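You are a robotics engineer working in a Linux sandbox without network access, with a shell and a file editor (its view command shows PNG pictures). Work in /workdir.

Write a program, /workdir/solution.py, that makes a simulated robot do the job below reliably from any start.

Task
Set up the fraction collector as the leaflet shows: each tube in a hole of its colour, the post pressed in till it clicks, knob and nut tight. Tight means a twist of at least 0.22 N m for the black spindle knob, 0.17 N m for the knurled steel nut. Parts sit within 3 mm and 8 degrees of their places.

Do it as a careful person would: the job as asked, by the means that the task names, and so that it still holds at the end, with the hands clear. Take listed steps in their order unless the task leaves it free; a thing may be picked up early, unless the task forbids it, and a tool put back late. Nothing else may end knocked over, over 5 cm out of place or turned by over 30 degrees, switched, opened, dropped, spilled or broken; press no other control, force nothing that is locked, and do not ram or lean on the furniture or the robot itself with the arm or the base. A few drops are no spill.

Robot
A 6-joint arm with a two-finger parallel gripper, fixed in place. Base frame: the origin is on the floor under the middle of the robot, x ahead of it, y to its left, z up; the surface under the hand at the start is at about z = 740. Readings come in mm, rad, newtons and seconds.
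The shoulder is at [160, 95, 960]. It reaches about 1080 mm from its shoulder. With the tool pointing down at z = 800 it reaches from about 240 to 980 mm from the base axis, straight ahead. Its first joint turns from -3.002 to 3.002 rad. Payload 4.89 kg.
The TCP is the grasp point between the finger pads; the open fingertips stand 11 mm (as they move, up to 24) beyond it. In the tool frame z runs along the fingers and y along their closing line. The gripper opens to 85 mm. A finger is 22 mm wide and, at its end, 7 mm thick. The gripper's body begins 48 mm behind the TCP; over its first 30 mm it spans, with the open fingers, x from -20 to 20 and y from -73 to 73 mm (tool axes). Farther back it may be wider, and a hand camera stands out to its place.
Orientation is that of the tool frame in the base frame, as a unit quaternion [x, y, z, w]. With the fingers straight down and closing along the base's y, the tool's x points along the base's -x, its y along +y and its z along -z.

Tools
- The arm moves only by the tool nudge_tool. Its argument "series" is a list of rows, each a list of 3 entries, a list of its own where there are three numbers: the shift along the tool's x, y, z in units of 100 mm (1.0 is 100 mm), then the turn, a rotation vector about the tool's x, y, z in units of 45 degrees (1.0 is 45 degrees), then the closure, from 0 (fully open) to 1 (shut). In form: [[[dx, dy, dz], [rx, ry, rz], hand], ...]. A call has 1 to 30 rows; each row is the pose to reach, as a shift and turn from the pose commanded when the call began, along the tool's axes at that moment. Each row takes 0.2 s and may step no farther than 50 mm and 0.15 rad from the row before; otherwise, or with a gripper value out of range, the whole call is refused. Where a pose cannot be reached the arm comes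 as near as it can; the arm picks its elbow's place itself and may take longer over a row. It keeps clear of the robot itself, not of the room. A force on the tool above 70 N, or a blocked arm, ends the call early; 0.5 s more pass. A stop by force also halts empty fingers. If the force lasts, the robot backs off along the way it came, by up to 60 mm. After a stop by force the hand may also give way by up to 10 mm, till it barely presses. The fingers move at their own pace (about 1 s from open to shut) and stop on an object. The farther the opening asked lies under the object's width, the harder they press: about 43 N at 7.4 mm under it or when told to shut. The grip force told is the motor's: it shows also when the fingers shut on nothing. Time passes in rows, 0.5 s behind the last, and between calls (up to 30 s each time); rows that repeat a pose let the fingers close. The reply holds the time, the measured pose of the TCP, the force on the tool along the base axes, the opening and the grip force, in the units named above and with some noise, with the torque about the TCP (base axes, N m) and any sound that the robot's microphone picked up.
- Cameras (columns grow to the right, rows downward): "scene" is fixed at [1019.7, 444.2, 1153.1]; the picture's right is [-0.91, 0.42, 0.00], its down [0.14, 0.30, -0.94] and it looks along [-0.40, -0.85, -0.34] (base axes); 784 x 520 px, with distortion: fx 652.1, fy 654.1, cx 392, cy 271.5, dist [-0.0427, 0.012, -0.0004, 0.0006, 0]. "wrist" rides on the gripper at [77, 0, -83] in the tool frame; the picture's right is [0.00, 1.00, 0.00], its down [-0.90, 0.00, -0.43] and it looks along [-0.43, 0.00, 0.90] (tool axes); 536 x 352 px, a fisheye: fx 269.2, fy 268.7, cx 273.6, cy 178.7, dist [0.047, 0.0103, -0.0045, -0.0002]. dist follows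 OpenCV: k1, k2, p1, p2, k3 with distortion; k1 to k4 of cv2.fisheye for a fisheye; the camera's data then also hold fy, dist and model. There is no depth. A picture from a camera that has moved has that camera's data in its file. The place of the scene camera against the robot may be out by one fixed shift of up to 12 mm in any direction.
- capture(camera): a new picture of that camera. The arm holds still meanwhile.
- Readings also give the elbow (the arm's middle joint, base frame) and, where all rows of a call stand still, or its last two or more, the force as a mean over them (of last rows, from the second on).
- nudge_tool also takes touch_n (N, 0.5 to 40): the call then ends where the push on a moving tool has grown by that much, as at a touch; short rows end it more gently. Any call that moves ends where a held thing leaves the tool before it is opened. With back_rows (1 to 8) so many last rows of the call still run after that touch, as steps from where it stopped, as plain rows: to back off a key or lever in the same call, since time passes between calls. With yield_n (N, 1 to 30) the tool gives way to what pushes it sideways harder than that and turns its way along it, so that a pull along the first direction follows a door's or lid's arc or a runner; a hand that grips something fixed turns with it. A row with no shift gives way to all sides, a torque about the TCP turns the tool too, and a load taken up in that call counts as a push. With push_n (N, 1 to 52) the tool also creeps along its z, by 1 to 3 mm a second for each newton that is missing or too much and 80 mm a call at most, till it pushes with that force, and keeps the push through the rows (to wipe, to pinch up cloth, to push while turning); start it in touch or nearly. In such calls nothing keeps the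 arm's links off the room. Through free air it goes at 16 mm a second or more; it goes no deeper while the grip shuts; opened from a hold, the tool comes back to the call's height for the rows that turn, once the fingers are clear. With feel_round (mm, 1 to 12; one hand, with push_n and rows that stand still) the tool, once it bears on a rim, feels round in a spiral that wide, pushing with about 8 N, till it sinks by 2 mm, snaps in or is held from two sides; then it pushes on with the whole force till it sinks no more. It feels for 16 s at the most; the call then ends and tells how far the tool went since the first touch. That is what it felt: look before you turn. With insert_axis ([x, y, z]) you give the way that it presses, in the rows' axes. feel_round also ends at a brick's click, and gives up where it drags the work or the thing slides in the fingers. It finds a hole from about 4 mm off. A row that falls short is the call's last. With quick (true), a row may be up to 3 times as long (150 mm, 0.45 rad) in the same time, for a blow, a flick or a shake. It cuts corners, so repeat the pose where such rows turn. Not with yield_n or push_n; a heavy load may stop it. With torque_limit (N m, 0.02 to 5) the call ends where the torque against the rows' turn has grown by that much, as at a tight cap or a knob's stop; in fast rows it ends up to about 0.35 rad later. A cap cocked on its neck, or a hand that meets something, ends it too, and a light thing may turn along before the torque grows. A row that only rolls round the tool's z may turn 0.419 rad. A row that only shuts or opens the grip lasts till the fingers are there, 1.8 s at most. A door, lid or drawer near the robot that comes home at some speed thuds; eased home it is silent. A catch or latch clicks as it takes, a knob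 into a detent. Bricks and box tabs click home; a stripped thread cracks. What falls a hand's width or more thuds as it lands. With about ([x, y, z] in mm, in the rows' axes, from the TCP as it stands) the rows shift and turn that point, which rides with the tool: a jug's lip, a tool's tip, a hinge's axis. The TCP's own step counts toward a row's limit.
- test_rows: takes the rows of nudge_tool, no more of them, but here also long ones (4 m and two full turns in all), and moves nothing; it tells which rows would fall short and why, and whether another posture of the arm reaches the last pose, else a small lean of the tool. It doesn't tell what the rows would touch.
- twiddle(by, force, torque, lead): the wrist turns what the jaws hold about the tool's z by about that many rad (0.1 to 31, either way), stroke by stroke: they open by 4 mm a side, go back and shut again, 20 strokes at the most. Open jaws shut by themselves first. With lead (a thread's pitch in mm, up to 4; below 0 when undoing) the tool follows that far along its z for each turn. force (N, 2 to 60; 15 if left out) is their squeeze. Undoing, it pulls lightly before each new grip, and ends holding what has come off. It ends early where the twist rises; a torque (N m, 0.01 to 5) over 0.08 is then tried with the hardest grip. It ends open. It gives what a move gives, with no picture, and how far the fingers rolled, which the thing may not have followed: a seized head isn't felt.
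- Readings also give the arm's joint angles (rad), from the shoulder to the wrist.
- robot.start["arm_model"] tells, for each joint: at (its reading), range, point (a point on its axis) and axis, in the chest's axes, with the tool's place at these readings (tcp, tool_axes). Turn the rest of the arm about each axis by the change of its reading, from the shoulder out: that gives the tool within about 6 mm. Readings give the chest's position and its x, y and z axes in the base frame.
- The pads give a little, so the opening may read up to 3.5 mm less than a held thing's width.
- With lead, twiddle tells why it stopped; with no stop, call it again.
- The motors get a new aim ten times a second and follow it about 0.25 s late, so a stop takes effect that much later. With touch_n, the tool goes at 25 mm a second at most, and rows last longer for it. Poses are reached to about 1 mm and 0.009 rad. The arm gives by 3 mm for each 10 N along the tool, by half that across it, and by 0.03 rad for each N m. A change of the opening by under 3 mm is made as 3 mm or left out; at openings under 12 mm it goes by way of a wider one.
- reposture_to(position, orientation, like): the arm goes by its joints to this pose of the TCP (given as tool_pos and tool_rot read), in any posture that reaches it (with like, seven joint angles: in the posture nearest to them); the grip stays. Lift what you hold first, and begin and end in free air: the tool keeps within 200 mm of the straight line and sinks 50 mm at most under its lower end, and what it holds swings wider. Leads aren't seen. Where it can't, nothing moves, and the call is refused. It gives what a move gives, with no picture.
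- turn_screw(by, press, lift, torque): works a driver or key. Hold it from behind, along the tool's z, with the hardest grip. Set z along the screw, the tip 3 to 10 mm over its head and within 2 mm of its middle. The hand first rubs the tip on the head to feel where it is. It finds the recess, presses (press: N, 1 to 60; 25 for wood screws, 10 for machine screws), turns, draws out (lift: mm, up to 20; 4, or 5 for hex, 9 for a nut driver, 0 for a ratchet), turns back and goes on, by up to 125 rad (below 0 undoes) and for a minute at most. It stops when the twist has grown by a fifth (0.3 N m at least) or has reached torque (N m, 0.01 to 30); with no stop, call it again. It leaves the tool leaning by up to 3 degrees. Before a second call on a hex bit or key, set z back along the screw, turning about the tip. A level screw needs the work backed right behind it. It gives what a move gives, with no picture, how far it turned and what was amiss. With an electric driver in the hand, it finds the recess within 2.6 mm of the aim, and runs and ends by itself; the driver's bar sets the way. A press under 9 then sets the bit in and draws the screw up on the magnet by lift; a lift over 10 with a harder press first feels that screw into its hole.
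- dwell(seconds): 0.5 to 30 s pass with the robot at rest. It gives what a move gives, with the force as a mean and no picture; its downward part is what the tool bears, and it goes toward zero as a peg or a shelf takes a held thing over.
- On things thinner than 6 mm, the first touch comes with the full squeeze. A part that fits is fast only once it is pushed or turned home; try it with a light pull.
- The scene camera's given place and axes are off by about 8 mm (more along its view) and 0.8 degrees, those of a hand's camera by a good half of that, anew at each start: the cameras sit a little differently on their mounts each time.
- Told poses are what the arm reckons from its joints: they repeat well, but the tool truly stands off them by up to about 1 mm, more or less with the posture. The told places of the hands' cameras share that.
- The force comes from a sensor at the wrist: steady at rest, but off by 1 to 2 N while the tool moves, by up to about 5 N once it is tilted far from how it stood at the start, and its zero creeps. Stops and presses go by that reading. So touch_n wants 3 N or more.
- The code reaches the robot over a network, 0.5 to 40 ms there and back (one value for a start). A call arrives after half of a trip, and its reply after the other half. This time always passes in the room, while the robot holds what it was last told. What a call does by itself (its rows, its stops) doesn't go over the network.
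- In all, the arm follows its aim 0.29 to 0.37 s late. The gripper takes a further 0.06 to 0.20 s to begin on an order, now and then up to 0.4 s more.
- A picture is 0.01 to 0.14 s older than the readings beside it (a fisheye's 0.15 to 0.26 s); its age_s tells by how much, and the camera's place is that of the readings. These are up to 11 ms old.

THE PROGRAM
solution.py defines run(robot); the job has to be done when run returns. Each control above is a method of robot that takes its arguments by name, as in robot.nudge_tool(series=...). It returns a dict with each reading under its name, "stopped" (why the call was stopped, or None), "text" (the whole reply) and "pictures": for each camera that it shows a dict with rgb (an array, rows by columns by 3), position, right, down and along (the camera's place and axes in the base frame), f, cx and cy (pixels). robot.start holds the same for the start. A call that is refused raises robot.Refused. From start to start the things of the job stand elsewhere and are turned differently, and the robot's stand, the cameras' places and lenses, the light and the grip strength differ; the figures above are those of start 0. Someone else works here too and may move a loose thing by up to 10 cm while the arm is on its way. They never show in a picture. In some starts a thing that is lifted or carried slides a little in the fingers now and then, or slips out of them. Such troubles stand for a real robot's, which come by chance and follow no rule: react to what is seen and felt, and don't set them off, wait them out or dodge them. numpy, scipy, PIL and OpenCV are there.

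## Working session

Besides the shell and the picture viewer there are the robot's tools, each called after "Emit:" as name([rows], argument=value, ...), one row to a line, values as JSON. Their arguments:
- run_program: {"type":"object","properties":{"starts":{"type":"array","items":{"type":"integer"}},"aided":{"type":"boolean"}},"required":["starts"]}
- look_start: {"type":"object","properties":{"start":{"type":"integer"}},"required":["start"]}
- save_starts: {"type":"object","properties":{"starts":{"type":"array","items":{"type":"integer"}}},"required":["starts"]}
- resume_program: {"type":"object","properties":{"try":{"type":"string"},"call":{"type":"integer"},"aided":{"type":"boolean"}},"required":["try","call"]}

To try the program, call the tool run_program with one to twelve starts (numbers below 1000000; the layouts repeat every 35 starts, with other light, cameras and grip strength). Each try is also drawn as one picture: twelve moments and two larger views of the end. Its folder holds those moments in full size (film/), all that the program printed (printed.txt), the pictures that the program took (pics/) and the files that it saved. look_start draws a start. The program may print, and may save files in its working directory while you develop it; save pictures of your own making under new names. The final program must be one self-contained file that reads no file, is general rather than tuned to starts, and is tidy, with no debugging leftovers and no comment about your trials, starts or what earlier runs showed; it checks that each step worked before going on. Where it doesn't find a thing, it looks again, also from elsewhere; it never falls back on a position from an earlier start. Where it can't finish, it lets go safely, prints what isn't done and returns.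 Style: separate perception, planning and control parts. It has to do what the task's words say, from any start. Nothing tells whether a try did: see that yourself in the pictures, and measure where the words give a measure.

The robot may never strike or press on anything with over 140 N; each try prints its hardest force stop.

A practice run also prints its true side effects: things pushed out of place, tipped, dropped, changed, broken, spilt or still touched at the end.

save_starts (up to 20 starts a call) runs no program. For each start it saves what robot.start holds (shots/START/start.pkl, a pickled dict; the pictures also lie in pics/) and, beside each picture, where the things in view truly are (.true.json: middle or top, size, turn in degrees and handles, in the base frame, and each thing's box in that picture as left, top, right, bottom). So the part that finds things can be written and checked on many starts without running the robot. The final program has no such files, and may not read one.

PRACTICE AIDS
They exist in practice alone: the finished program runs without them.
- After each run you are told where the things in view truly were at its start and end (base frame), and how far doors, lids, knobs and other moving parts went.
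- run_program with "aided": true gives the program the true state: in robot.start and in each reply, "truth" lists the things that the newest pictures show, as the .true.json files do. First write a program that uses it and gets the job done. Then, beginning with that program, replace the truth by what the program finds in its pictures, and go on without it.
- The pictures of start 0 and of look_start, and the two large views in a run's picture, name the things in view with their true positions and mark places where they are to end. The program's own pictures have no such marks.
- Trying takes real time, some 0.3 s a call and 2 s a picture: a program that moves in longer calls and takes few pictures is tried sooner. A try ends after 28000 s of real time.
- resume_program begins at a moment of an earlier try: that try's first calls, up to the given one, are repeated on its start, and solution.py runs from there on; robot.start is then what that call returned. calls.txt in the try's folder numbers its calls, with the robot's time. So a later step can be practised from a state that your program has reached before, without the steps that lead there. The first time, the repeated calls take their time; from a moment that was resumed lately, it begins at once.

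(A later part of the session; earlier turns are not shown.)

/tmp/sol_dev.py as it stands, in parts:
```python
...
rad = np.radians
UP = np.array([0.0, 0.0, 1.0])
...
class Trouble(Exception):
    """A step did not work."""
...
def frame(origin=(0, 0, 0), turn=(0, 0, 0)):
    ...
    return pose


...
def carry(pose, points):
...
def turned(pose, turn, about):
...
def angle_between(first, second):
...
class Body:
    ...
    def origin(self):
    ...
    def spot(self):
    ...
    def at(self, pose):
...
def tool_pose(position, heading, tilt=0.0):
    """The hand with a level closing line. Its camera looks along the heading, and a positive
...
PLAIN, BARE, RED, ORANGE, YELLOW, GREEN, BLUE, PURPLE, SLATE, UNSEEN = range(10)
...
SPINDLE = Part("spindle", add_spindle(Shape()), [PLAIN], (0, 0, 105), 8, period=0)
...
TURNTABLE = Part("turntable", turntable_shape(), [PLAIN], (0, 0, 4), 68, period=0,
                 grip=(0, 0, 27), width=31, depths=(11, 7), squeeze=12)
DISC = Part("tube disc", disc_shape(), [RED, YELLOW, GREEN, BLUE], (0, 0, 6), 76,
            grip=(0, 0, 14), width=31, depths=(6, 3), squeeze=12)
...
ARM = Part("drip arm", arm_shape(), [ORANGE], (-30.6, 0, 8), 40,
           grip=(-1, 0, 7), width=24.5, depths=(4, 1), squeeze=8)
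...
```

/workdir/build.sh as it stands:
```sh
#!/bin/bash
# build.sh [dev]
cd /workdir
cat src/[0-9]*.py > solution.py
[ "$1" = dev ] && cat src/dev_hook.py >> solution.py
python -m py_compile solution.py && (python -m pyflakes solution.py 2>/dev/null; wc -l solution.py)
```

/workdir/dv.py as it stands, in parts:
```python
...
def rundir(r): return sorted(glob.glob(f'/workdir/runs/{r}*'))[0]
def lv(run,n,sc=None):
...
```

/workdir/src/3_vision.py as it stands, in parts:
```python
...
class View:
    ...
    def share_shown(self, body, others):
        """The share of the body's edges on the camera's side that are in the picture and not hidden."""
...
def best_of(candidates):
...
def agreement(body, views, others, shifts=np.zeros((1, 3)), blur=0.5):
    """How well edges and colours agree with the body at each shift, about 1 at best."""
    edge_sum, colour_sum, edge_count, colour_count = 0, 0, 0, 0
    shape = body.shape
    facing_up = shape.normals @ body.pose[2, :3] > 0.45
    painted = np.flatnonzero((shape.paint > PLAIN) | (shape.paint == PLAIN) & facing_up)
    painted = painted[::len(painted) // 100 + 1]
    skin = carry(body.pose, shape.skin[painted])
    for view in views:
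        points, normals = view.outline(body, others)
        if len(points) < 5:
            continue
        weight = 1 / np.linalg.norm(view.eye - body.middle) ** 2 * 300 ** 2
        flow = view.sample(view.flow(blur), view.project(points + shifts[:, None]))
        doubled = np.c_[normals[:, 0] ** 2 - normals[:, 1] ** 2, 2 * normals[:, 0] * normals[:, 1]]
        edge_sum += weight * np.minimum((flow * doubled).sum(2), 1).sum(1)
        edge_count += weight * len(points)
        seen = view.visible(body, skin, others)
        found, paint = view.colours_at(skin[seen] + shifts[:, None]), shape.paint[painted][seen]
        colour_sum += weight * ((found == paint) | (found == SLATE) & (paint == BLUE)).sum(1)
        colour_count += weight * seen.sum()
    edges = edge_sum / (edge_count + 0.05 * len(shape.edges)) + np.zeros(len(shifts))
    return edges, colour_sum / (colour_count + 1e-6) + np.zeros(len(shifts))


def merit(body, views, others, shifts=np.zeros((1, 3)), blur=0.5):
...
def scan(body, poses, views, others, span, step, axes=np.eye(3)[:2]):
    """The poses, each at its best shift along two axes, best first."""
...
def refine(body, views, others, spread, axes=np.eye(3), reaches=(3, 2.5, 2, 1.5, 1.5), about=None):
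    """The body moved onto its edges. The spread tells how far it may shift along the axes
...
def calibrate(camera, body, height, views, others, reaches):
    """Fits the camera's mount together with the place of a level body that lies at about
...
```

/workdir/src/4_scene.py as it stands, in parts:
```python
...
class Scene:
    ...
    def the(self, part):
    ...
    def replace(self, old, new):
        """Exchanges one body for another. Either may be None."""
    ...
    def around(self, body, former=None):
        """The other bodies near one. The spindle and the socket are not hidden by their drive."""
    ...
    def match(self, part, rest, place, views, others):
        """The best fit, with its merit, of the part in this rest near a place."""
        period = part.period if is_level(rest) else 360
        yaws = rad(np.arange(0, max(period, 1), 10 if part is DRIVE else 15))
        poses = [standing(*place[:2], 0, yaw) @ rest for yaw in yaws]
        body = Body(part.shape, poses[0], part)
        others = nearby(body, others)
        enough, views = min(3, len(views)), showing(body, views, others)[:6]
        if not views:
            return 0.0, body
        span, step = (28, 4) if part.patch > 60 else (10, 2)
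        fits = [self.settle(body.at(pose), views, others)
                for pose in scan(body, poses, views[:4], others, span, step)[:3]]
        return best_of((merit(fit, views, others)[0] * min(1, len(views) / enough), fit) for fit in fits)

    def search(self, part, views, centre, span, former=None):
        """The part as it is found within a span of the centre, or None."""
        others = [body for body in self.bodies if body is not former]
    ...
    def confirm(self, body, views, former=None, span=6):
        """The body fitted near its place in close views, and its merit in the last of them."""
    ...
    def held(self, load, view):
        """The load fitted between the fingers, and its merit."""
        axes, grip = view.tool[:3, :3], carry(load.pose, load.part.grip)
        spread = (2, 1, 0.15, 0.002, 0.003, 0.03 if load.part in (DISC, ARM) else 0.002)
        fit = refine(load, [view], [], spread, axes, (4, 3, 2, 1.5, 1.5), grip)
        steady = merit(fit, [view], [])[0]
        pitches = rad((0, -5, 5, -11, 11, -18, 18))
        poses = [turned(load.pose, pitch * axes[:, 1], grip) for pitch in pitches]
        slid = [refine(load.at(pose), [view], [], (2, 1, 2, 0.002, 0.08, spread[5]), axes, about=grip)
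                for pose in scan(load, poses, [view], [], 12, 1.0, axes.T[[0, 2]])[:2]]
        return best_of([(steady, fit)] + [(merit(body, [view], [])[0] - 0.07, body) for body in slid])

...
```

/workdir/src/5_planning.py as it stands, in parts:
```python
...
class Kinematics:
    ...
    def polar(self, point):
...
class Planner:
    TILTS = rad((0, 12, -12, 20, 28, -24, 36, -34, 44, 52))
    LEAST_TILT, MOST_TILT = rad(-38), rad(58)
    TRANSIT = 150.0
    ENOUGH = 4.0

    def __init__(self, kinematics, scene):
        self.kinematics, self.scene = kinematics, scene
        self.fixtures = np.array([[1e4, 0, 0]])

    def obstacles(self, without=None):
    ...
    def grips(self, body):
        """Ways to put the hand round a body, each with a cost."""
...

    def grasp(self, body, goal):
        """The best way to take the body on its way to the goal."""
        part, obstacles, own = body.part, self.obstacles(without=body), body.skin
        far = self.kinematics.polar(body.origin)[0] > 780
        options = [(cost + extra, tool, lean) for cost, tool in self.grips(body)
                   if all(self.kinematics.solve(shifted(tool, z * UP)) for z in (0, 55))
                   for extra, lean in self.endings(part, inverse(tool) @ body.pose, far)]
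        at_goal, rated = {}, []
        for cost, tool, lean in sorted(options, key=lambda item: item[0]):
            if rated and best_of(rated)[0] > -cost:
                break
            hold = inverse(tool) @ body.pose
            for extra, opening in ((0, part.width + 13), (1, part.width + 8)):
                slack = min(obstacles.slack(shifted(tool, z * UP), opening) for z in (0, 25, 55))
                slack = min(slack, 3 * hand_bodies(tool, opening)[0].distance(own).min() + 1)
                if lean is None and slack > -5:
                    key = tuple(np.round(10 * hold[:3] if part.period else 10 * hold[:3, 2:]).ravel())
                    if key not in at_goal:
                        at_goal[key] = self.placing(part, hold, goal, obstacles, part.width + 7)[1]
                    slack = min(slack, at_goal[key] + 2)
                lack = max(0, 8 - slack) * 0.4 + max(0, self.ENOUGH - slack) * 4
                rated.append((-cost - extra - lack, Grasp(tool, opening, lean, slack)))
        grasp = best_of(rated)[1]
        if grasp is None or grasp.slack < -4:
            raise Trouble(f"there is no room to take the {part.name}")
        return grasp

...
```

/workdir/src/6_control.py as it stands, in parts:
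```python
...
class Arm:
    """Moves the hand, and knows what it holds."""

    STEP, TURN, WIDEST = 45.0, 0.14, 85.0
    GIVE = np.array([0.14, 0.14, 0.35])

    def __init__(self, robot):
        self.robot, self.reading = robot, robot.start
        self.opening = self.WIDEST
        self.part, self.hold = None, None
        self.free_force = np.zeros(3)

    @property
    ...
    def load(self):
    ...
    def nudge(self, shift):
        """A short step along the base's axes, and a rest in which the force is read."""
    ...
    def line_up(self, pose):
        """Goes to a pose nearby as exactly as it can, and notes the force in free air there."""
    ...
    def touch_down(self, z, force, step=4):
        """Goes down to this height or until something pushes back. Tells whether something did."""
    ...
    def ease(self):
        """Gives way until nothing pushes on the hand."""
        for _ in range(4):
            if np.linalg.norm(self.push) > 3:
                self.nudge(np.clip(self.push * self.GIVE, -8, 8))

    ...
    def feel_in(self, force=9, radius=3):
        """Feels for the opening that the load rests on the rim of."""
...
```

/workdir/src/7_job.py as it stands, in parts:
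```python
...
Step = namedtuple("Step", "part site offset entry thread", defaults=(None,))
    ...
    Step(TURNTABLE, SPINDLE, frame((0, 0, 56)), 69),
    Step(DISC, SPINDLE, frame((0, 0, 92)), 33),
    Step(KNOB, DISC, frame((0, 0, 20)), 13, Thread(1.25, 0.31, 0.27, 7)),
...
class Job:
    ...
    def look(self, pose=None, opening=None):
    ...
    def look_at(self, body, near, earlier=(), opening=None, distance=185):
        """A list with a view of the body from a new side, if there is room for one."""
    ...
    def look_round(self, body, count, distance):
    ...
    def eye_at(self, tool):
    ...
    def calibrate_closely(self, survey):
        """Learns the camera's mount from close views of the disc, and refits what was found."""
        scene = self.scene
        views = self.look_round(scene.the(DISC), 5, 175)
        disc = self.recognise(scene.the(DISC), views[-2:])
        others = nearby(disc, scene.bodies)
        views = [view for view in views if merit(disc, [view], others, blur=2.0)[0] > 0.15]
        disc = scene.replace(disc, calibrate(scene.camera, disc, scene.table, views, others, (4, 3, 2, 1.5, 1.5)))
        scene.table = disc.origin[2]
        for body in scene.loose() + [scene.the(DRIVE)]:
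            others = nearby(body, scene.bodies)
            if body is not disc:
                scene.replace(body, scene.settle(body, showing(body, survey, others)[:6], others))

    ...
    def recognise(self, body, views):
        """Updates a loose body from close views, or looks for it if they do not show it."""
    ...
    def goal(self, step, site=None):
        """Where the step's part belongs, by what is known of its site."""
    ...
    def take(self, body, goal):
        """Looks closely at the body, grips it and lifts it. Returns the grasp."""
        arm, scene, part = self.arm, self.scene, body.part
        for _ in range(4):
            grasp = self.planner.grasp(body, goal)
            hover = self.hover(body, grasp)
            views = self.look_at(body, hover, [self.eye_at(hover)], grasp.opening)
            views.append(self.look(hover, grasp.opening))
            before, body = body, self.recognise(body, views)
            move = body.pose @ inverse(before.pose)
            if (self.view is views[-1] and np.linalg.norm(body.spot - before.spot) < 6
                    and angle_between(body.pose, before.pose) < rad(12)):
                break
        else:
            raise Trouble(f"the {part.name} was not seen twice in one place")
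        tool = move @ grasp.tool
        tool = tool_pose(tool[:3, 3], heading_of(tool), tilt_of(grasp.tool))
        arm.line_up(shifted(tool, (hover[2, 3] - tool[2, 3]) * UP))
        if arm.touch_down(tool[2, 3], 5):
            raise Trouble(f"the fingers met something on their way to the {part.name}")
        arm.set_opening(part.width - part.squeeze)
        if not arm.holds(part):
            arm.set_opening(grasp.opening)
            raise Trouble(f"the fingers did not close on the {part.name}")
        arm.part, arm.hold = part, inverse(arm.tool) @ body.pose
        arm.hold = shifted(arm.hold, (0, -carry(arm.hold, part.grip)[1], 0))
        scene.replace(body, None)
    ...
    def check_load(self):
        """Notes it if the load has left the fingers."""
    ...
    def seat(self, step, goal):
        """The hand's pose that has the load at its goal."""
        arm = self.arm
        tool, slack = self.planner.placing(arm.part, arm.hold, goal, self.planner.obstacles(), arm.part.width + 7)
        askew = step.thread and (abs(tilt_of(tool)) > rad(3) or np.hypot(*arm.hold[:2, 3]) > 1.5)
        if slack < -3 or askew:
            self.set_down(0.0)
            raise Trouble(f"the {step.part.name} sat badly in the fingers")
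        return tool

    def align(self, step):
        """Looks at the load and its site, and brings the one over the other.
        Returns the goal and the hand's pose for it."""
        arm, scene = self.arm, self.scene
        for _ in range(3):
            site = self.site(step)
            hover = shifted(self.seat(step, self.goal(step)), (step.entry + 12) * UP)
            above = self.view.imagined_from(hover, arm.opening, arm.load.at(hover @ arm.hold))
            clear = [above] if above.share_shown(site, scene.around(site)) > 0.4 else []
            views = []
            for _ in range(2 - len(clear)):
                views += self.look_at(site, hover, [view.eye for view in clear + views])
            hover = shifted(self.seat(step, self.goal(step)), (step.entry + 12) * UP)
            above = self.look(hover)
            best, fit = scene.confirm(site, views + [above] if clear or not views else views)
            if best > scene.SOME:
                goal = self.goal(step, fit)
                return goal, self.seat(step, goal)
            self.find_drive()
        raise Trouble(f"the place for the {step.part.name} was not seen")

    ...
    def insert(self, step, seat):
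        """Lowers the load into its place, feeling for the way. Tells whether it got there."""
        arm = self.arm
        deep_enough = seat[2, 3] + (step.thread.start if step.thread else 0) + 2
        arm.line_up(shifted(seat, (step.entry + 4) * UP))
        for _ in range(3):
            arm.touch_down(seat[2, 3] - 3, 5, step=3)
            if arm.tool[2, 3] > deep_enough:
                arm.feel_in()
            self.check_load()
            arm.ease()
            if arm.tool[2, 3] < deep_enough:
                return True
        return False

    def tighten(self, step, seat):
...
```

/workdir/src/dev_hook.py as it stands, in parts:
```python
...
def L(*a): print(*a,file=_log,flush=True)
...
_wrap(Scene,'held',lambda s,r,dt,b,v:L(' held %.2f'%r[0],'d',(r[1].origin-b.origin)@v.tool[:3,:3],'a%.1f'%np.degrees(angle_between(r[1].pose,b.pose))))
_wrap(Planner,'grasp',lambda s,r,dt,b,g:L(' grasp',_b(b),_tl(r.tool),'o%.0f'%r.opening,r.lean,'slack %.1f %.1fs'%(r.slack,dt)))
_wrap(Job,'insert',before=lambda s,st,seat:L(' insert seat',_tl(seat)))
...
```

View /workdir/pics/a.png

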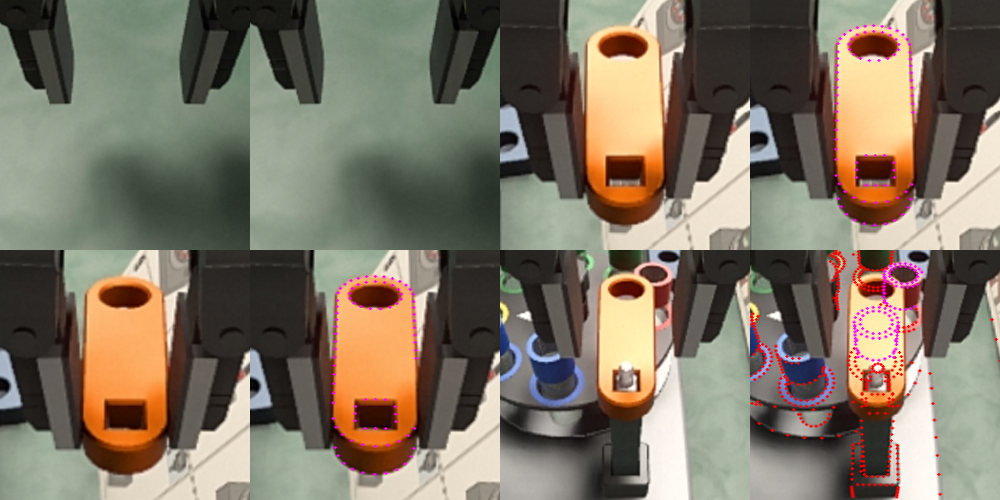

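```bash
cd /workdir; python - <<'EOF'
p='/workdir/src/6_control.py';s=open(p).read()
s=s.replace('''        """Gives way until nothing pushes on the hand."""
''','''        """Gives way until nothing pushes on the hand."""
        if self.reading["stopped"]:
            self.nudge(0 * UP)
''')
s=s.replace("GIVE = np.array([0.14, 0.14, 0.35])","GIVE = np.array([0.14, 0.14, 0.3])")
open(p,'w').write(s)

p='/workdir/src/4_scene.py';s=open(p).read()
s=s.replace('''        return best_of((merit(fit, views, others)[0] * min(1, len(views) / enough), fit) for fit in fits)
''','''        return best_of((merit(fit, views, others)[0] * min(1, len(views) / enough), fit) for fit in fits
                       if abs(fit.spot[2] - body.spot[2]) < 12 - 6 * bool(self.map)
                       and all(other.distance([fit.spot])[0] > 0 for other in others))
''')
s=s.replace('''        if not views:
            return 0.0, body
''','''        if not views:
            return 0.0, None
''')
open(p,'w').write(s)

p='/workdir/src/3_vision.py';s=open(p).read()
s=s.replace('''        colour_sum += weight * ((found == paint) | (found == SLATE) & (paint == BLUE)).sum(1)
''','''        right, dull = (found == paint).sum(1), ((found == SLATE) & (paint == BLUE)).sum(1)
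        colour_sum += weight * (right + np.minimum(dull, 2 * right))
''')
open(p,'w').write(s)

p='/workdir/src/5_planning.py';s=open(p).read()
s=s.replace("TILTS = rad((0, 12, -12, 20, 28, -24, 36, -34, 44, 52))","TILTS = rad((0, 12, -12, 20, 28, -24, 36, -34, 43, -48, -55))")
s=s.replace("LEAST_TILT, MOST_TILT = rad(-38), rad(58)","LEAST_TILT, MOST_TILT = rad(-56), rad(44)")
s=s.replace('''    def grasp(self, body, goal):
        """The best way to take the body on its way to the goal."""''','''    def grasp(self, body, goal, hand):
        """The best way to take the body on its way to the goal, staying with the hand's turn if that will do."""''')
s=s.replace('''        options = [(cost + extra, tool, lean) for cost, tool in self.grips(body)
''','''        there = np.linalg.norm((hand[:3, 3] - body.spot)[:2]) < 60
        options = [(cost + extra - 1.5 * (there and angle_between(tool, hand) < rad(6)), tool, lean)
                   for cost, tool in self.grips(body)
''')
open(p,'w').write(s)

p='/workdir/src/7_job.py';s=open(p).read()
old=s[s.index("        for _ in range(4):\n            grasp = self.planner.grasp"):s.index("        if arm.touch_down(tool[2, 3], 5)")]
new='''        grasp = self.planner.grasp(body, goal, arm.tool)
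        for _ in range(4):
            hover = self.hover(body, grasp)
            views = self.look_at(body, hover, [self.eye_at(hover)], grasp.opening)
            views.append(self.look(hover, grasp.opening))
            body = self.recognise(body, views)
            grasp = self.planner.grasp(body, goal, arm.tool)
            if (self.view is views[-1] and np.linalg.norm((grasp.tool - hover)[:2, 3]) < 8
                    and angle_between(grasp.tool, hover) < rad(10)):
                break
        else:
            raise Trouble(f"the {part.name} was not seen twice in one place")
        tool, arm.opening = grasp.tool, grasp.opening
        arm.line_up(self.hover(body, grasp))
'''
s=s.replace(old,new)
s=s.replace("np.hypot(*arm.hold[:2, 3]) > 1.5)","abs(arm.hold[0, 3]) > 2.5)")
s=s.replace("Step(DISC, SPINDLE, frame((0, 0, 92)), 33)","Step(DISC, TURNTABLE, frame((0, 0, 36)), 33)")
s=s.replace('''            best, fit = scene.confirm(site, views + [above] if clear or not views else views)
''','''            shown = not views or above.share_shown(site, scene.around(site)) > 0.2
            best, fit = scene.confirm(site, [above] * bool(shown) + views)
''')
old=s[s.index("        views = self.look_round(scene.the(DISC), 5, 175)"):s.index("        scene.table = disc.origin[2]")]
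new='''        disc, views = scene.the(DISC), []
        bearing = self.kinematics.polar(disc.origin)[1]
        for turn, tilt, distance in ((150, 0, 175), (80, 18, 150), (0, 0, 150), (-80, 18, 175), (-150, 0, 150)):
            views += self.look_at(disc, tool_pose(disc.origin, bearing + rad(turn), rad(tilt)), distance=distance)
        disc = self.recognise(disc, views[-2:])
        others = scene.around(disc)
        views = [view for view in views + survey if merit(disc, [view], others, blur=2.0)[0] > 0.15]
        disc = scene.replace(disc, calibrate(scene.camera, disc, scene.table, views, others, (4, 3, 2, 1.5, 1.5)))
'''
s=s.replace(old,new)
s=s.replace('''            if arm.tool[2, 3] > deep_enough:
                arm.feel_in()
            self.check_load()
            arm.ease()
            if arm.tool[2, 3] < deep_enough:
                return True
''','''            if arm.tool[2, 3] > deep_enough:
                arm.feel_in()
            self.check_load()
            seated = arm.tool[2, 3] < deep_enough
            arm.ease()
            if seated:
                return True
''')
open(p,'w').write(s)
p='/workdir/src/dev_hook.py';s=open(p).read()
s=s.replace("lambda s,r,dt,b,g:L(' grasp'","lambda s,r,dt,b,g,h:L(' grasp'")
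open(p,'w').write(s)
EOF
cat > t11.py <<'EOF'
from dv import *
def both(load,view):
    axes, grip = view.tool[:3, :3], carry(load.pose, load.part.grip)
    spread = (2, 1, 0.15, 0.002, 0.003, 0.03 if load.part in (DISC, ARM) else 0.002)
    fit = refine(load, [view], [], spread, axes, (4, 3, 2, 1.5, 1.5), grip)
    poses = [turned(load.pose, pitch * axes[:, 1], grip) for pitch in rad((0, -5, 5, -11, 11, -18, 18))]
    slid = [refine(load.at(pose), [view], [], (2, 1, 2, 0.002, 0.08, spread[5]), axes, about=grip) for pose in scan(load, poses, [view], [], 12, 1.0, axes.T[[0, 2]])[:2]]
    return merit(fit,[view],[])[0],best_of((merit(b,[view],[])[0],b) for b in slid),fit
for r in sys.argv[1:]:
  out=[];st=[]
  for f in sorted(glob.glob(rundir(r)+'/v*.pkl')):
    d=pickle.load(open(f,'rb'))
    if not d['part']: continue
    n=int(f[-7:-4]);v,sc=lv(r,n);b=v.held.at(v.tool@d['hold0']);s,(m,sl),fit=both(b,v);st.append(s)
    if m-s>.03: out.append('%d %s %.2f/%.2f d%.1f a%.0f'%(n,d['part'][:8],s,m,np.linalg.norm(carry(sl.pose,b.part.grip)-carry(fit.pose,b.part.grip)),np.degrees(angle_between(sl.pose,fit.pose))))
  print(r,len(st),'min %.2f'%min(st),'; '.join(out))
EOF
export OMP_NUM_THREADS=1; python t11.py 016 017_start7 017_start9 & sleep 1; python t11.py 017_start18 017_start26; wait
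```

```text
017_start18 32 min 0.55 33 knob 0.58/0.62 d1.5 a0; 80 green tu 0.65/0.68 d2.6 a0; 91 post 0.72/0.75 d4.4 a5; 95 drip arm 0.77/0.85 d1.8 a1; 101 nut 0.70/0.75 d3.4 a4; 103 nut 0.64/0.67 d3.3 a6
017_start26 34 min 0.52 19 turntabl 0.67/0.74 d1.1 a1; 53 blue tub 0.57/0.72 d1.6 a3; 57 blue tub 0.69/0.74 d1.3 a1; 93 drip arm 0.52/0.85 d0.8 a6; 99 nut 0.76/0.80 d0.4 a1; 100 nut 0.60/0.64 d2.2 a1
016 39 min 0.33 30 knob 0.64/0.71 d2.2 a1; 45 blue tub 0.65/0.68 d1.7 a2; 46 blue tub 0.68/0.71 d1.9 a0; 50 red tube 0.69/0.72 d2.0 a1; 93 drip arm 0.78/0.82 d0.9 a2; 94 drip arm 0.80/0.83 d0.7 a2; 96 drip arm 0.33/0.94 d6.4 a18; 104 nut 0.70/0.74 d1.6 a2; 114 drip cup 0.60/0.64 d2.1 a3
017_start7 44 min 0.47 18 turntabl 0.47/0.57 d1.3 a0; 36 knob 0.48/0.52 d1.9 a1; 41 yellow t 0.50/0.60 d3.6 a2; 45 yellow t 0.64/0.68 d0.1 a1; 59 red tube 0.57/0.63 d2.3 a0; 85 post 0.65/0.73 d3.5 a2; 89 drip arm 0.79/0.85 d1.4 a2; 90 drip arm 0.83/0.88 d1.6 a1; 91 drip arm 0.82/0.88 d1.6 a0; 105 drop cou 0.58/0.62 d1.7 a2
017_start9 19 min 0.65 18 turntabl 0.75/0.79 d0.2 a1; 22 turntabl 0.65/0.68 d0.5 a0; 23 turntabl 0.69/0.73 d0.4 a0; 33 knob 0.67/0.76 d2.2 a0; 37 knob 0.68/0.76 d2.7 a0; 41 knob 0.67/0.75 d2.5 a0; 45 knob 0.70/0.73 d1.7 a0; 46 knob 0.65/0.69 d2.1 a0; 49 knob 0.66/0.75 d2.8 a1
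```

```bash
cd /workdir; sed -i 's/\[0\] - 0.07, body) for body in slid/[0] - 0.11, body) for body in slid/' src/4_scene.py; ./build.sh dev
```

```text
1797 solution.py
```

Emit:
run_program(starts=[18,26,9,1,2,3,4,5])

```text
start 18: the program ran to its end; ended at 1130 s after 402 calls; force stops 0; side effects: none; picture: runs/018_start18/film.png
truly, at the start (base frame, mm): collector drive middle [707.0, 170.0, 802.0], turned -90.0 degrees; silver turntable middle [665.0, 385.0, 758.0], turned -90.0 degrees; black tube disc middle [665.0, -45.0, 750.0], turned -110.0 degrees; red collection tube middle [865.0, 431.0, 775.0], turned -112.0 degrees; red collection tube middle [671.0, -199.0, 775.0], turned -74.0 degrees; green collection tube middle [912.0, 466.0, 775.0], turned -78.0 degrees; green collection tube middle [830.0, 129.0, 775.0], turned -35.0 degrees; green collection tube middle [534.0, 253.0, 775.0], turned -174.0 degrees; yellow collection tube middle [874.0, -81.0, 775.0], turned -25.0 degrees; blue collection tube middle [752.0, 607.0, 775.0], turned -21.0 degrees; blue collection tube middle [795.0, -199.0, 775.0], turned 12.0 degrees; orange drip arm middle [533.0, 182.0, 746.0], turned -50.0 degrees; purple drop counter middle [517.0, 571.0, 752.0], turned -89.0 degrees; steel drip cup middle [442.0, 196.0, 765.0], turned 11.0 degrees; black spindle knob middle [487.0, 326.0, 751.0], turned 57.0 degrees; square post middle [714.0, 507.0, 802.0], turned -106.0 degrees
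truly, at the end (base frame, mm): collector drive middle [706.0, 170.0, 802.0], turned -90.0 degrees; silver turntable middle [710.0, 190.0, 814.0], turned -107.0 degrees; black tube disc middle [710.0, 190.0, 842.0], turned -90.0 degrees; red collection tube middle [751.0, 149.0, 835.0], turned -127.0 degrees; red collection tube middle [768.0, 191.0, 835.0], turned -26.0 degrees; green collection tube middle [670.0, 232.0, 835.0], turned -74.0 degrees; green collection tube middle [751.0, 231.0, 835.0], turned -70.0 degrees; green collection tube middle [711.0, 248.0, 835.0], turned 178.0 degrees; yellow collection tube middle [652.0, 191.0, 835.0], turned -2.0 degrees; blue collection tube middle [709.0, 132.0, 835.0], turned -51.0 degrees; blue collection tube middle [669.0, 149.0, 835.0], turned -5.0 degrees; orange drip arm middle [751.0, 120.0, 890.0], turned -90.0 degrees; purple drop counter middle [751.0, 149.0, 898.0], turned -137.0 degrees; steel drip cup middle [751.0, 149.0, 915.0], turned -3.0 degrees; black spindle knob middle [710.0, 190.0, 863.0], turned -22.0 degrees; square post middle [751.0, 90.0, 848.0], turned -180.0 degrees
All is set up.

start 26: the program ran to its end; ended at 1508 s after 536 calls; force stops 0; side effects: none; picture: runs/018_start26/film.png
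truly, at the start (base frame, mm): collector drive middle [415.0, 514.0, 802.0], turned -45.0 degrees; silver turntable middle [242.0, 623.0, 758.0], turned -44.0 degrees; black tube disc middle [566.0, 192.0, 750.0], turned 94.0 degrees; red collection tube middle [330.0, 813.0, 775.0], turned 61.0 degrees; red collection tube middle [580.0, 392.0, 775.0], turned -102.0 degrees; green collection tube middle [78.0, 516.0, 775.0], turned 70.0 degrees; green collection tube middle [757.0, 473.0, 775.0], turned 163.0 degrees; green collection tube middle [342.0, 670.0, 775.0], turned 50.0 degrees; yellow collection tube middle [718.0, 423.0, 775.0], turned -74.0 degrees; blue collection tube middle [151.0, 513.0, 775.0], turned -30.0 degrees; blue collection tube middle [773.0, 343.0, 751.0], turned -108.0 degrees; orange drip arm middle [413.0, 307.0, 746.0], turned -146.0 degrees; purple drop counter middle [69.0, 834.0, 752.0], turned -107.0 degrees; steel drip cup middle [129.0, 426.0, 765.0], turned 119.0 degrees; black spindle knob middle [-51.0, 611.0, 751.0], turned -11.0 degrees; square post middle [174.0, 852.0, 802.0], turned -29.0 degrees
truly, at the end (base frame, mm): collector drive middle [415.0, 514.0, 802.0], turned -45.0 degrees; silver turntable middle [403.0, 530.0, 814.0], turned -61.0 degrees; black tube disc middle [403.0, 530.0, 842.0], turned -45.0 degrees; red collection tube middle [444.0, 571.0, 835.0], turned 59.0 degrees; red collection tube middle [460.0, 530.0, 835.0], turned -86.0 degrees; green collection tube middle [362.0, 571.0, 835.0], turned 44.0 degrees; green collection tube middle [344.0, 531.0, 835.0], turned 175.0 degrees; green collection tube middle [403.0, 588.0, 835.0], turned -2.0 degrees; yellow collection tube middle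 [362.0, 490.0, 835.0], turned -49.0 degrees; blue collection tube middle [402.0, 472.0, 835.0], turned -85.0 degrees; blue collection tube middle [444.0, 489.0, 835.0], turned -39.0 degrees; orange drip arm middle [481.0, 510.0, 890.0], turned -45.0 degrees; purple drop counter middle [433.0, 533.0, 851.0], turned -94.0 degrees; steel drip cup middle [129.0, 426.0, 765.0], turned 119.0 degrees; black spindle knob middle [403.0, 530.0, 863.0], turned -83.0 degrees; square post middle [503.0, 489.0, 848.0], turned -45.0 degrees
Trying again: the drop counter is not seen in its place.
Trying again: the drop counter was not found.
Trying again: the drop counter was not found.
Trying again: the drop counter was not found.
Trying again: the drop counter was not found.
Stopped: the drop counter could not be fitted.
Not done: drop counter, drip cup

start 9: the program ran to its end; ended at 1139 s after 386 calls; force stops 0; side effects: none; picture: runs/018_start9/film.png
truly, at the start (base frame, mm): collector drive middle [780.0, 164.0, 802.0], turned 178.0 degrees; silver turntable middle [710.0, 380.0, 758.0], turned -94.0 degrees; black tube disc middle [699.0, -150.0, 750.0], turned -117.0 degrees; red collection tube middle [828.0, 595.0, 775.0], turned 52.0 degrees; red collection tube middle [963.0, -72.0, 775.0], turned 133.0 degrees; green collection tube middle [645.0, 251.0, 775.0], turned 1.0 degrees; green collection tube middle [886.0, 45.0, 775.0], turned -86.0 degrees; green collection tube middle [907.0, 451.0, 775.0], turned 14.0 degrees; blue collection tube middle [762.0, 579.0, 775.0], turned -63.0 degrees; blue collection tube middle [747.0, 6.0, 775.0], turned 97.0 degrees; orange drip arm middle [606.0, 101.0, 746.0], turned 80.0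 degrees; purple drop counter middle [580.0, 341.0, 752.0], turned -26.0 degrees; steel drip cup middle [591.0, 208.0, 765.0], turned 64.0 degrees; black spindle knob middle [584.0, 408.0, 751.0], turned -79.0 degrees; square post middle [792.0, 510.0, 802.0], turned -89.0 degrees; knurled steel nut middle [492.0, 150.0, 749.0], turned -89.0 degrees
truly, at the end (base frame, mm): collector drive middle [780.0, 164.0, 802.0], turned 178.0 degrees; silver turntable middle [800.0, 160.0, 814.0], turned -112.0 degrees; black tube disc middle [800.0, 160.0, 842.0], turned 178.0 degrees; red collection tube middle [797.0, 103.0, 835.0], turned 8.0 degrees; red collection tube middle [757.0, 120.0, 835.0], turned 60.0 degrees; green collection tube middle [858.0, 157.0, 835.0], turned 6.0 degrees; green collection tube middle [839.0, 117.0, 835.0], turned -35.0 degrees; green collection tube middle [842.0, 200.0, 835.0], turned -60.0 degrees; yellow collection tube middle [802.0, 218.0, 835.0], turned 172.0 degrees; blue collection tube middle [742.0, 162.0, 835.0], turned -47.0 degrees; blue collection tube middle [761.0, 202.0, 835.0], turned 102.0 degrees; orange drip arm middle [729.0, 122.0, 890.0], turned 178.0 degrees; purple drop counter middle [758.0, 121.0, 898.0], turned -50.0 degrees; steel drip cup middle [758.0, 121.0, 915.0], turned 54.0 degrees; black spindle knob middle [800.0, 160.0, 863.0], turned 76.0 degrees; square post middle [699.0, 123.0, 848.0], turned -92.0 degrees
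All is set up.

start 1: the program ran to its end; ended at 1042 s after 376 calls; force stops 0; side effects: none; picture: runs/018_start1/film.png
truly, at the start (base frame, mm): collector drive middle [486.0, 443.0, 802.0], turned -45.0 degrees; silver turntable middle [271.0, 522.0, 758.0], turned -133.0 degrees; black tube disc middle [573.0, 116.0, 750.0], turned -167.0 degrees; red collection tube middle [274.0, 716.0, 775.0], turned 135.0 degrees; red collection tube middle [583.0, 515.0, 775.0], turned 55.0 degrees; green collection tube middle [372.0, 590.0, 775.0], turned -174.0 degrees; green collection tube middle [909.0, 410.0, 775.0], turned -116.0 degrees; green collection tube middle [472.0, 805.0, 775.0], turned -84.0 degrees; yellow collection tube middle [828.0, 405.0, 775.0], turned 121.0 degrees; blue collection tube middle [268.0, 770.0, 775.0], turned 39.0 degrees; blue collection tube middle [398.0, 270.0, 775.0], turned -43.0 degrees; orange drip arm middle [297.0, 341.0, 746.0], turned -103.0 degrees; purple drop counter middle [168.0, 728.0, 752.0], turned -140.0 degrees; steel drip cup middle [100.0, 643.0, 765.0], turned -132.0 degrees; black spindle knob middle [342.0, 218.0, 751.0], turned 4.0 degrees; square post middle [166.0, 590.0, 802.0], turned -48.0 degrees
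truly, at the end (base frame, mm): collector drive middle [486.0, 443.0, 802.0], turned -45.0 degrees; silver turntable middle [474.0, 459.0, 814.0], turned -153.0 degrees; black tube disc middle [474.0, 459.0, 842.0], turned -45.0 degrees; red collection tube middle [515.0, 500.0, 835.0], turned 139.0 degrees; red collection tube middle [531.0, 458.0, 835.0], turned 55.0 degrees; green collection tube middle [474.0, 517.0, 835.0], turned 146.0 degrees; green collection tube middle [416.0, 460.0, 835.0], turned -74.0 degrees; green collection tube middle [433.0, 500.0, 835.0], turned -4.0 degrees; yellow collection tube middle [433.0, 419.0, 835.0], turned -174.0 degrees; blue collection tube middle [514.0, 417.0, 835.0], turned 6.0 degrees; blue collection tube middle [474.0, 401.0, 835.0], turned -66.0 degrees; orange drip arm middle [552.0, 439.0, 890.0], turned -45.0 degrees; purple drop counter middle [532.0, 459.0, 898.0], turned -178.0 degrees; steel drip cup middle [532.0, 459.0, 915.0], turned -175.0 degrees; black spindle knob middle [474.0, 459.0, 863.0], turned 179.0 degrees; square post middle [574.0, 418.0, 848.0], turned -45.0 degrees
All is set up.

start 2: the program ran to its end; ended at 1084 s after 392 calls; force stops 0; side effects: none; picture: runs/018_start2/film.png
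truly, at the start (base frame, mm): collector drive middle [514.0, -556.0, 802.0], turned -135.0 degrees; silver turntable middle [637.0, -375.0, 758.0], turned -135.0 degrees; black tube disc middle [272.0, -685.0, 750.0], turned 93.0 degrees; red collection tube middle [527.0, -207.0, 775.0], turned 106.0 degrees; red collection tube middle [403.0, -943.0, 775.0], turned 143.0 degrees; green collection tube middle [853.0, -493.0, 775.0], turned -137.0 degrees; green collection tube middle [328.0, -885.0, 775.0], turned 154.0 degrees; green collection tube middle [764.0, -244.0, 775.0], turned -176.0 degrees; yellow collection tube middle [566.0, -679.0, 775.0], turned -92.0 degrees; blue collection tube middle [837.0, -365.0, 775.0], turned -18.0 degrees; blue collection tube middle [616.0, -645.0, 775.0], turned -66.0 degrees; orange drip arm middle [380.0, -476.0, 746.0], turned 34.0 degrees; purple drop counter middle [468.0, -401.0, 752.0], turned -35.0 degrees; steel drip cup middle [791.0, -180.0, 765.0], turned -134.0 degrees; black spindle knob middle [448.0, -302.0, 751.0], turned 127.0 degrees; square post middle [767.0, -343.0, 802.0], turned -135.0 degrees
truly, at the end (base frame, mm): collector drive middle [514.0, -556.0, 802.0], turned -135.0 degrees; silver turntable middle [531.0, -544.0, 814.0], turned -152.0 degrees; black tube disc middle [531.0, -544.0, 842.0], turned -136.0 degrees; red collection tube middle [572.0, -586.0, 835.0], turned 115.0 degrees; red collection tube middle [530.0, -602.0, 835.0], turned -34.0 degrees; green collection tube middle [589.0, -545.0, 835.0], turned -166.0 degrees; green collection tube middle [532.0, -487.0, 835.0], turned -149.0 degrees; green collection tube middle [573.0, -504.0, 835.0], turned 153.0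 degrees; yellow collection tube middle [491.0, -503.0, 835.0], turned -88.0 degrees; blue collection tube middle [489.0, -584.0, 835.0], turned -46.0 degrees; blue collection tube middle [473.0, -544.0, 835.0], turned -84.0 degrees; orange drip arm middle [510.0, -622.0, 890.0], turned -135.0 degrees; purple drop counter middle [530.0, -602.0, 898.0], turned -43.0 degrees; steel drip cup middle [530.0, -602.0, 915.0], turned -172.0 degrees; black spindle knob middle [531.0, -544.0, 863.0], turned 87.0 degrees; square post middle [489.0, -644.0, 848.0], turned -135.0 degrees
Trying again: the knob sat badly in the fingers.
All is set up.

start 3: the program ran to its end; ended at 1224 s after 419 calls; force stops 0; side effects: none; picture: runs/018_start3/film.png
truly, at the start (base frame, mm): collector drive middle [415.0, 655.0, 802.0], turned -45.0 degrees; silver turntable middle [233.0, 778.0, 758.0], turned -45.0 degrees; black tube disc middle [484.0, 349.0, 750.0], turned -148.0 degrees; red collection tube middle [-15.0, 715.0, 775.0], turned -123.0 degrees; red collection tube middle [810.0, 550.0, 775.0], turned -43.0 degrees; green collection tube middle [56.0, 759.0, 775.0], turned -153.0 degrees; green collection tube middle [713.0, 435.0, 775.0], turned -132.0 degrees; green collection tube middle [326.0, 574.0, 775.0], turned 161.0 degrees; yellow collection tube middle [721.0, 582.0, 775.0], turned -96.0 degrees; blue collection tube middle [72.0, 910.0, 775.0], turned -138.0 degrees; blue collection tube middle [488.0, 757.0, 775.0], turned -124.0 degrees; orange drip arm middle [112.0, 549.0, 746.0], turned 41.0 degrees; purple drop counter middle [185.0, 672.0, 752.0], turned 100.0 degrees; steel drip cup middle [185.0, 993.0, 765.0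], turned 94.0 degrees; black spindle knob middle [68.0, 669.0, 751.0], turned -154.0 degrees; square post middle [180.0, 909.0, 802.0], turned -45.0 degrees
truly, at the end (base frame, mm): collector drive middle [415.0, 655.0, 802.0], turned -45.0 degrees; silver turntable middle [403.0, 672.0, 814.0], turned -60.0 degrees; black tube disc middle [403.0, 671.0, 842.0], turned -45.0 degrees; red collection tube middle [444.0, 711.0, 835.0], turned -148.0 degrees; red collection tube middle [461.0, 670.0, 835.0], turned -50.0 degrees; green collection tube middle [363.0, 713.0, 835.0], turned -176.0 degrees; green collection tube middle [346.0, 672.0, 835.0], turned -99.0 degrees; green collection tube middle [403.0, 730.0, 835.0], turned 116.0 degrees; yellow collection tube middle [362.0, 631.0, 835.0], turned -71.0 degrees; blue collection tube middle [444.0, 630.0, 835.0], turned -169.0 degrees; blue collection tube middle [403.0, 614.0, 835.0], turned -171.0 degrees; orange drip arm middle [481.0, 652.0, 890.0], turned -46.0 degrees; purple drop counter middle [461.0, 672.0, 898.0], turned 79.0 degrees; steel drip cup middle [462.0, 671.0, 915.0], turned 71.0 degrees; black spindle knob middle [403.0, 672.0, 863.0], turned 160.0 degrees; square post middle [503.0, 630.0, 848.0], turned -45.0 degrees
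Trying again: the fingers did not close on the drip arm.
Trying again: the fingers did not close on the drip arm.
Trying again: the fingers did not close on the drip arm.
All is set up.

start 4: the program ran to its end; ended at 1156 s after 391 calls; force stops 0; side effects: none; picture: runs/018_start4/film.png
truly, at the start (base frame, mm): collector drive middle [698.0, 372.0, 802.0], turned -45.0 degrees; silver turntable middle [519.0, 510.0, 758.0], turned -47.0 degrees; black tube disc middle [751.0, 109.0, 750.0], turned 48.0 degrees; red collection tube middle [557.0, 758.0, 775.0], turned 47.0 degrees; red collection tube middle [857.0, 209.0, 775.0], turned 165.0 degrees; green collection tube middle [439.0, 259.0, 775.0], turned 56.0 degrees; green collection tube middle [809.0, 270.0, 775.0], turned -62.0 degrees; green collection tube middle [670.0, 697.0, 775.0], turned -147.0 degrees; yellow collection tube middle [904.0, 176.0, 775.0], turned 178.0 degrees; blue collection tube middle [641.0, 661.0, 775.0], turned -83.0 degrees; blue collection tube middle [847.0, 419.0, 775.0], turned -175.0 degrees; orange drip arm middle [566.0, 207.0, 746.0], turned -44.0 degrees; purple drop counter middle [418.0, 425.0, 752.0], turned 20.0 degrees; steel drip cup middle [248.0, 534.0, 765.0], turned 157.0 degrees; black spindle knob middle [606.0, 268.0, 751.0], turned -3.0 degrees; square post middle [449.0, 684.0, 802.0], turned -43.0 degrees
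truly, at the end (base frame, mm): collector drive middle [698.0, 372.0, 802.0], turned -45.0 degrees; silver turntable middle [686.0, 388.0, 814.0], turned -65.0 degrees; black tube disc middle [686.0, 388.0, 842.0], turned -45.0 degrees; red collection tube middle [728.0, 429.0, 835.0], turned 67.0 degrees; red collection tube middle [744.0, 388.0, 835.0], turned 179.0 degrees; green collection tube middle [646.0, 429.0, 835.0], turned 58.0 degrees; green collection tube middle [687.0, 445.0, 835.0], turned -61.0 degrees; green collection tube middle [629.0, 389.0, 835.0], turned -102.0 degrees; yellow collection tube middle [645.0, 347.0, 835.0], turned -163.0 degrees; blue collection tube middle [727.0, 347.0, 835.0], turned -104.0 degrees; blue collection tube middle [686.0, 330.0, 835.0], turned 171.0 degrees; orange drip arm middle [764.0, 368.0, 890.0], turned -45.0 degrees; purple drop counter middle [743.0, 387.0, 898.0], turned -1.0 degrees; steel drip cup middle [743.0, 387.0, 915.0], turned 115.0 degrees; black spindle knob middle [686.0, 388.0, 863.0], turned -30.0 degrees; square post middle [785.0, 346.0, 848.0], turned -44.0 degrees
All is set up.

start 5: the program ran to its end; ended at 37 s after 15 calls; force stops 0; side effects: none; picture: runs/018_start5/film.png
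truly, at the start (base frame, mm): collector drive middle [514.0, -556.0, 802.0], turned -135.0 degrees; silver turntable middle [605.0, -351.0, 758.0], turned -127.0 degrees; black tube disc middle [333.0, -679.0, 750.0], turned -155.0 degrees; red collection tube middle [485.0, -258.0, 775.0], turned 160.0 degrees; red collection tube middle [213.0, -561.0, 775.0], turned 120.0 degrees; green collection tube middle [551.0, -146.0, 775.0], turned -176.0 degrees; green collection tube middle [575.0, -664.0, 775.0], turned -52.0 degrees; green collection tube middle [796.0, -490.0, 775.0], turned 66.0 degrees; yellow collection tube middle [351.0, -927.0, 775.0], turned -91.0 degrees; blue collection tube middle [744.0, -373.0, 775.0], turned -28.0 degrees; blue collection tube middle [298.0, -437.0, 775.0], turned 67.0 degrees; orange drip arm middle [411.0, -474.0, 746.0], turned -143.0 degrees; purple drop counter middle [810.0, -333.0, 752.0], turned 110.0 degrees; steel drip cup middle [711.0, -182.0, 765.0], turned 70.0 degrees; black spindle knob middle [433.0, -379.0, 751.0], turned 56.0 degrees; square post middle [767.0, -321.0, 802.0], turned -135.0 degrees
truly, at the end (base frame, mm): collector drive middle [514.0, -556.0, 802.0], turned -135.0 degrees; silver turntable middle [605.0, -351.0, 758.0], turned -127.0 degrees; black tube disc middle [333.0, -679.0, 750.0], turned -155.0 degrees; red collection tube middle [485.0, -258.0, 775.0], turned 160.0 degrees; red collection tube middle [213.0, -561.0, 775.0], turned 120.0 degrees; green collection tube middle [551.0, -146.0, 775.0], turned -176.0 degrees; green collection tube middle [575.0, -664.0, 775.0], turned -52.0 degrees; green collection tube middle [796.0, -490.0, 775.0], turned 66.0 degrees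; yellow collection tube middle [351.0, -927.0, 775.0], turned -91.0 degrees; blue collection tube middle [744.0, -373.0, 775.0], turned -28.0 degrees; blue collection tube middle [298.0, -437.0, 775.0], turned 67.0 degrees; orange drip arm middle [411.0, -474.0, 746.0], turned -143.0 degrees; purple drop counter middle [810.0, -333.0, 752.0], turned 110.0 degrees; steel drip cup middle [711.0, -182.0, 765.0], turned 70.0 degrees; black spindle knob middle [433.0, -379.0, 751.0], turned 56.0 degrees; square post middle [767.0, -321.0, 802.0], turned -135.0 degrees
Stopped: the drive was not found.
Not done: turntable, tube disc, knob, yellow tube, blue tube, blue tube, red tube, red tube, green tube, green tube, green tube, post, drip arm, nut, drop counter, drip cup
```

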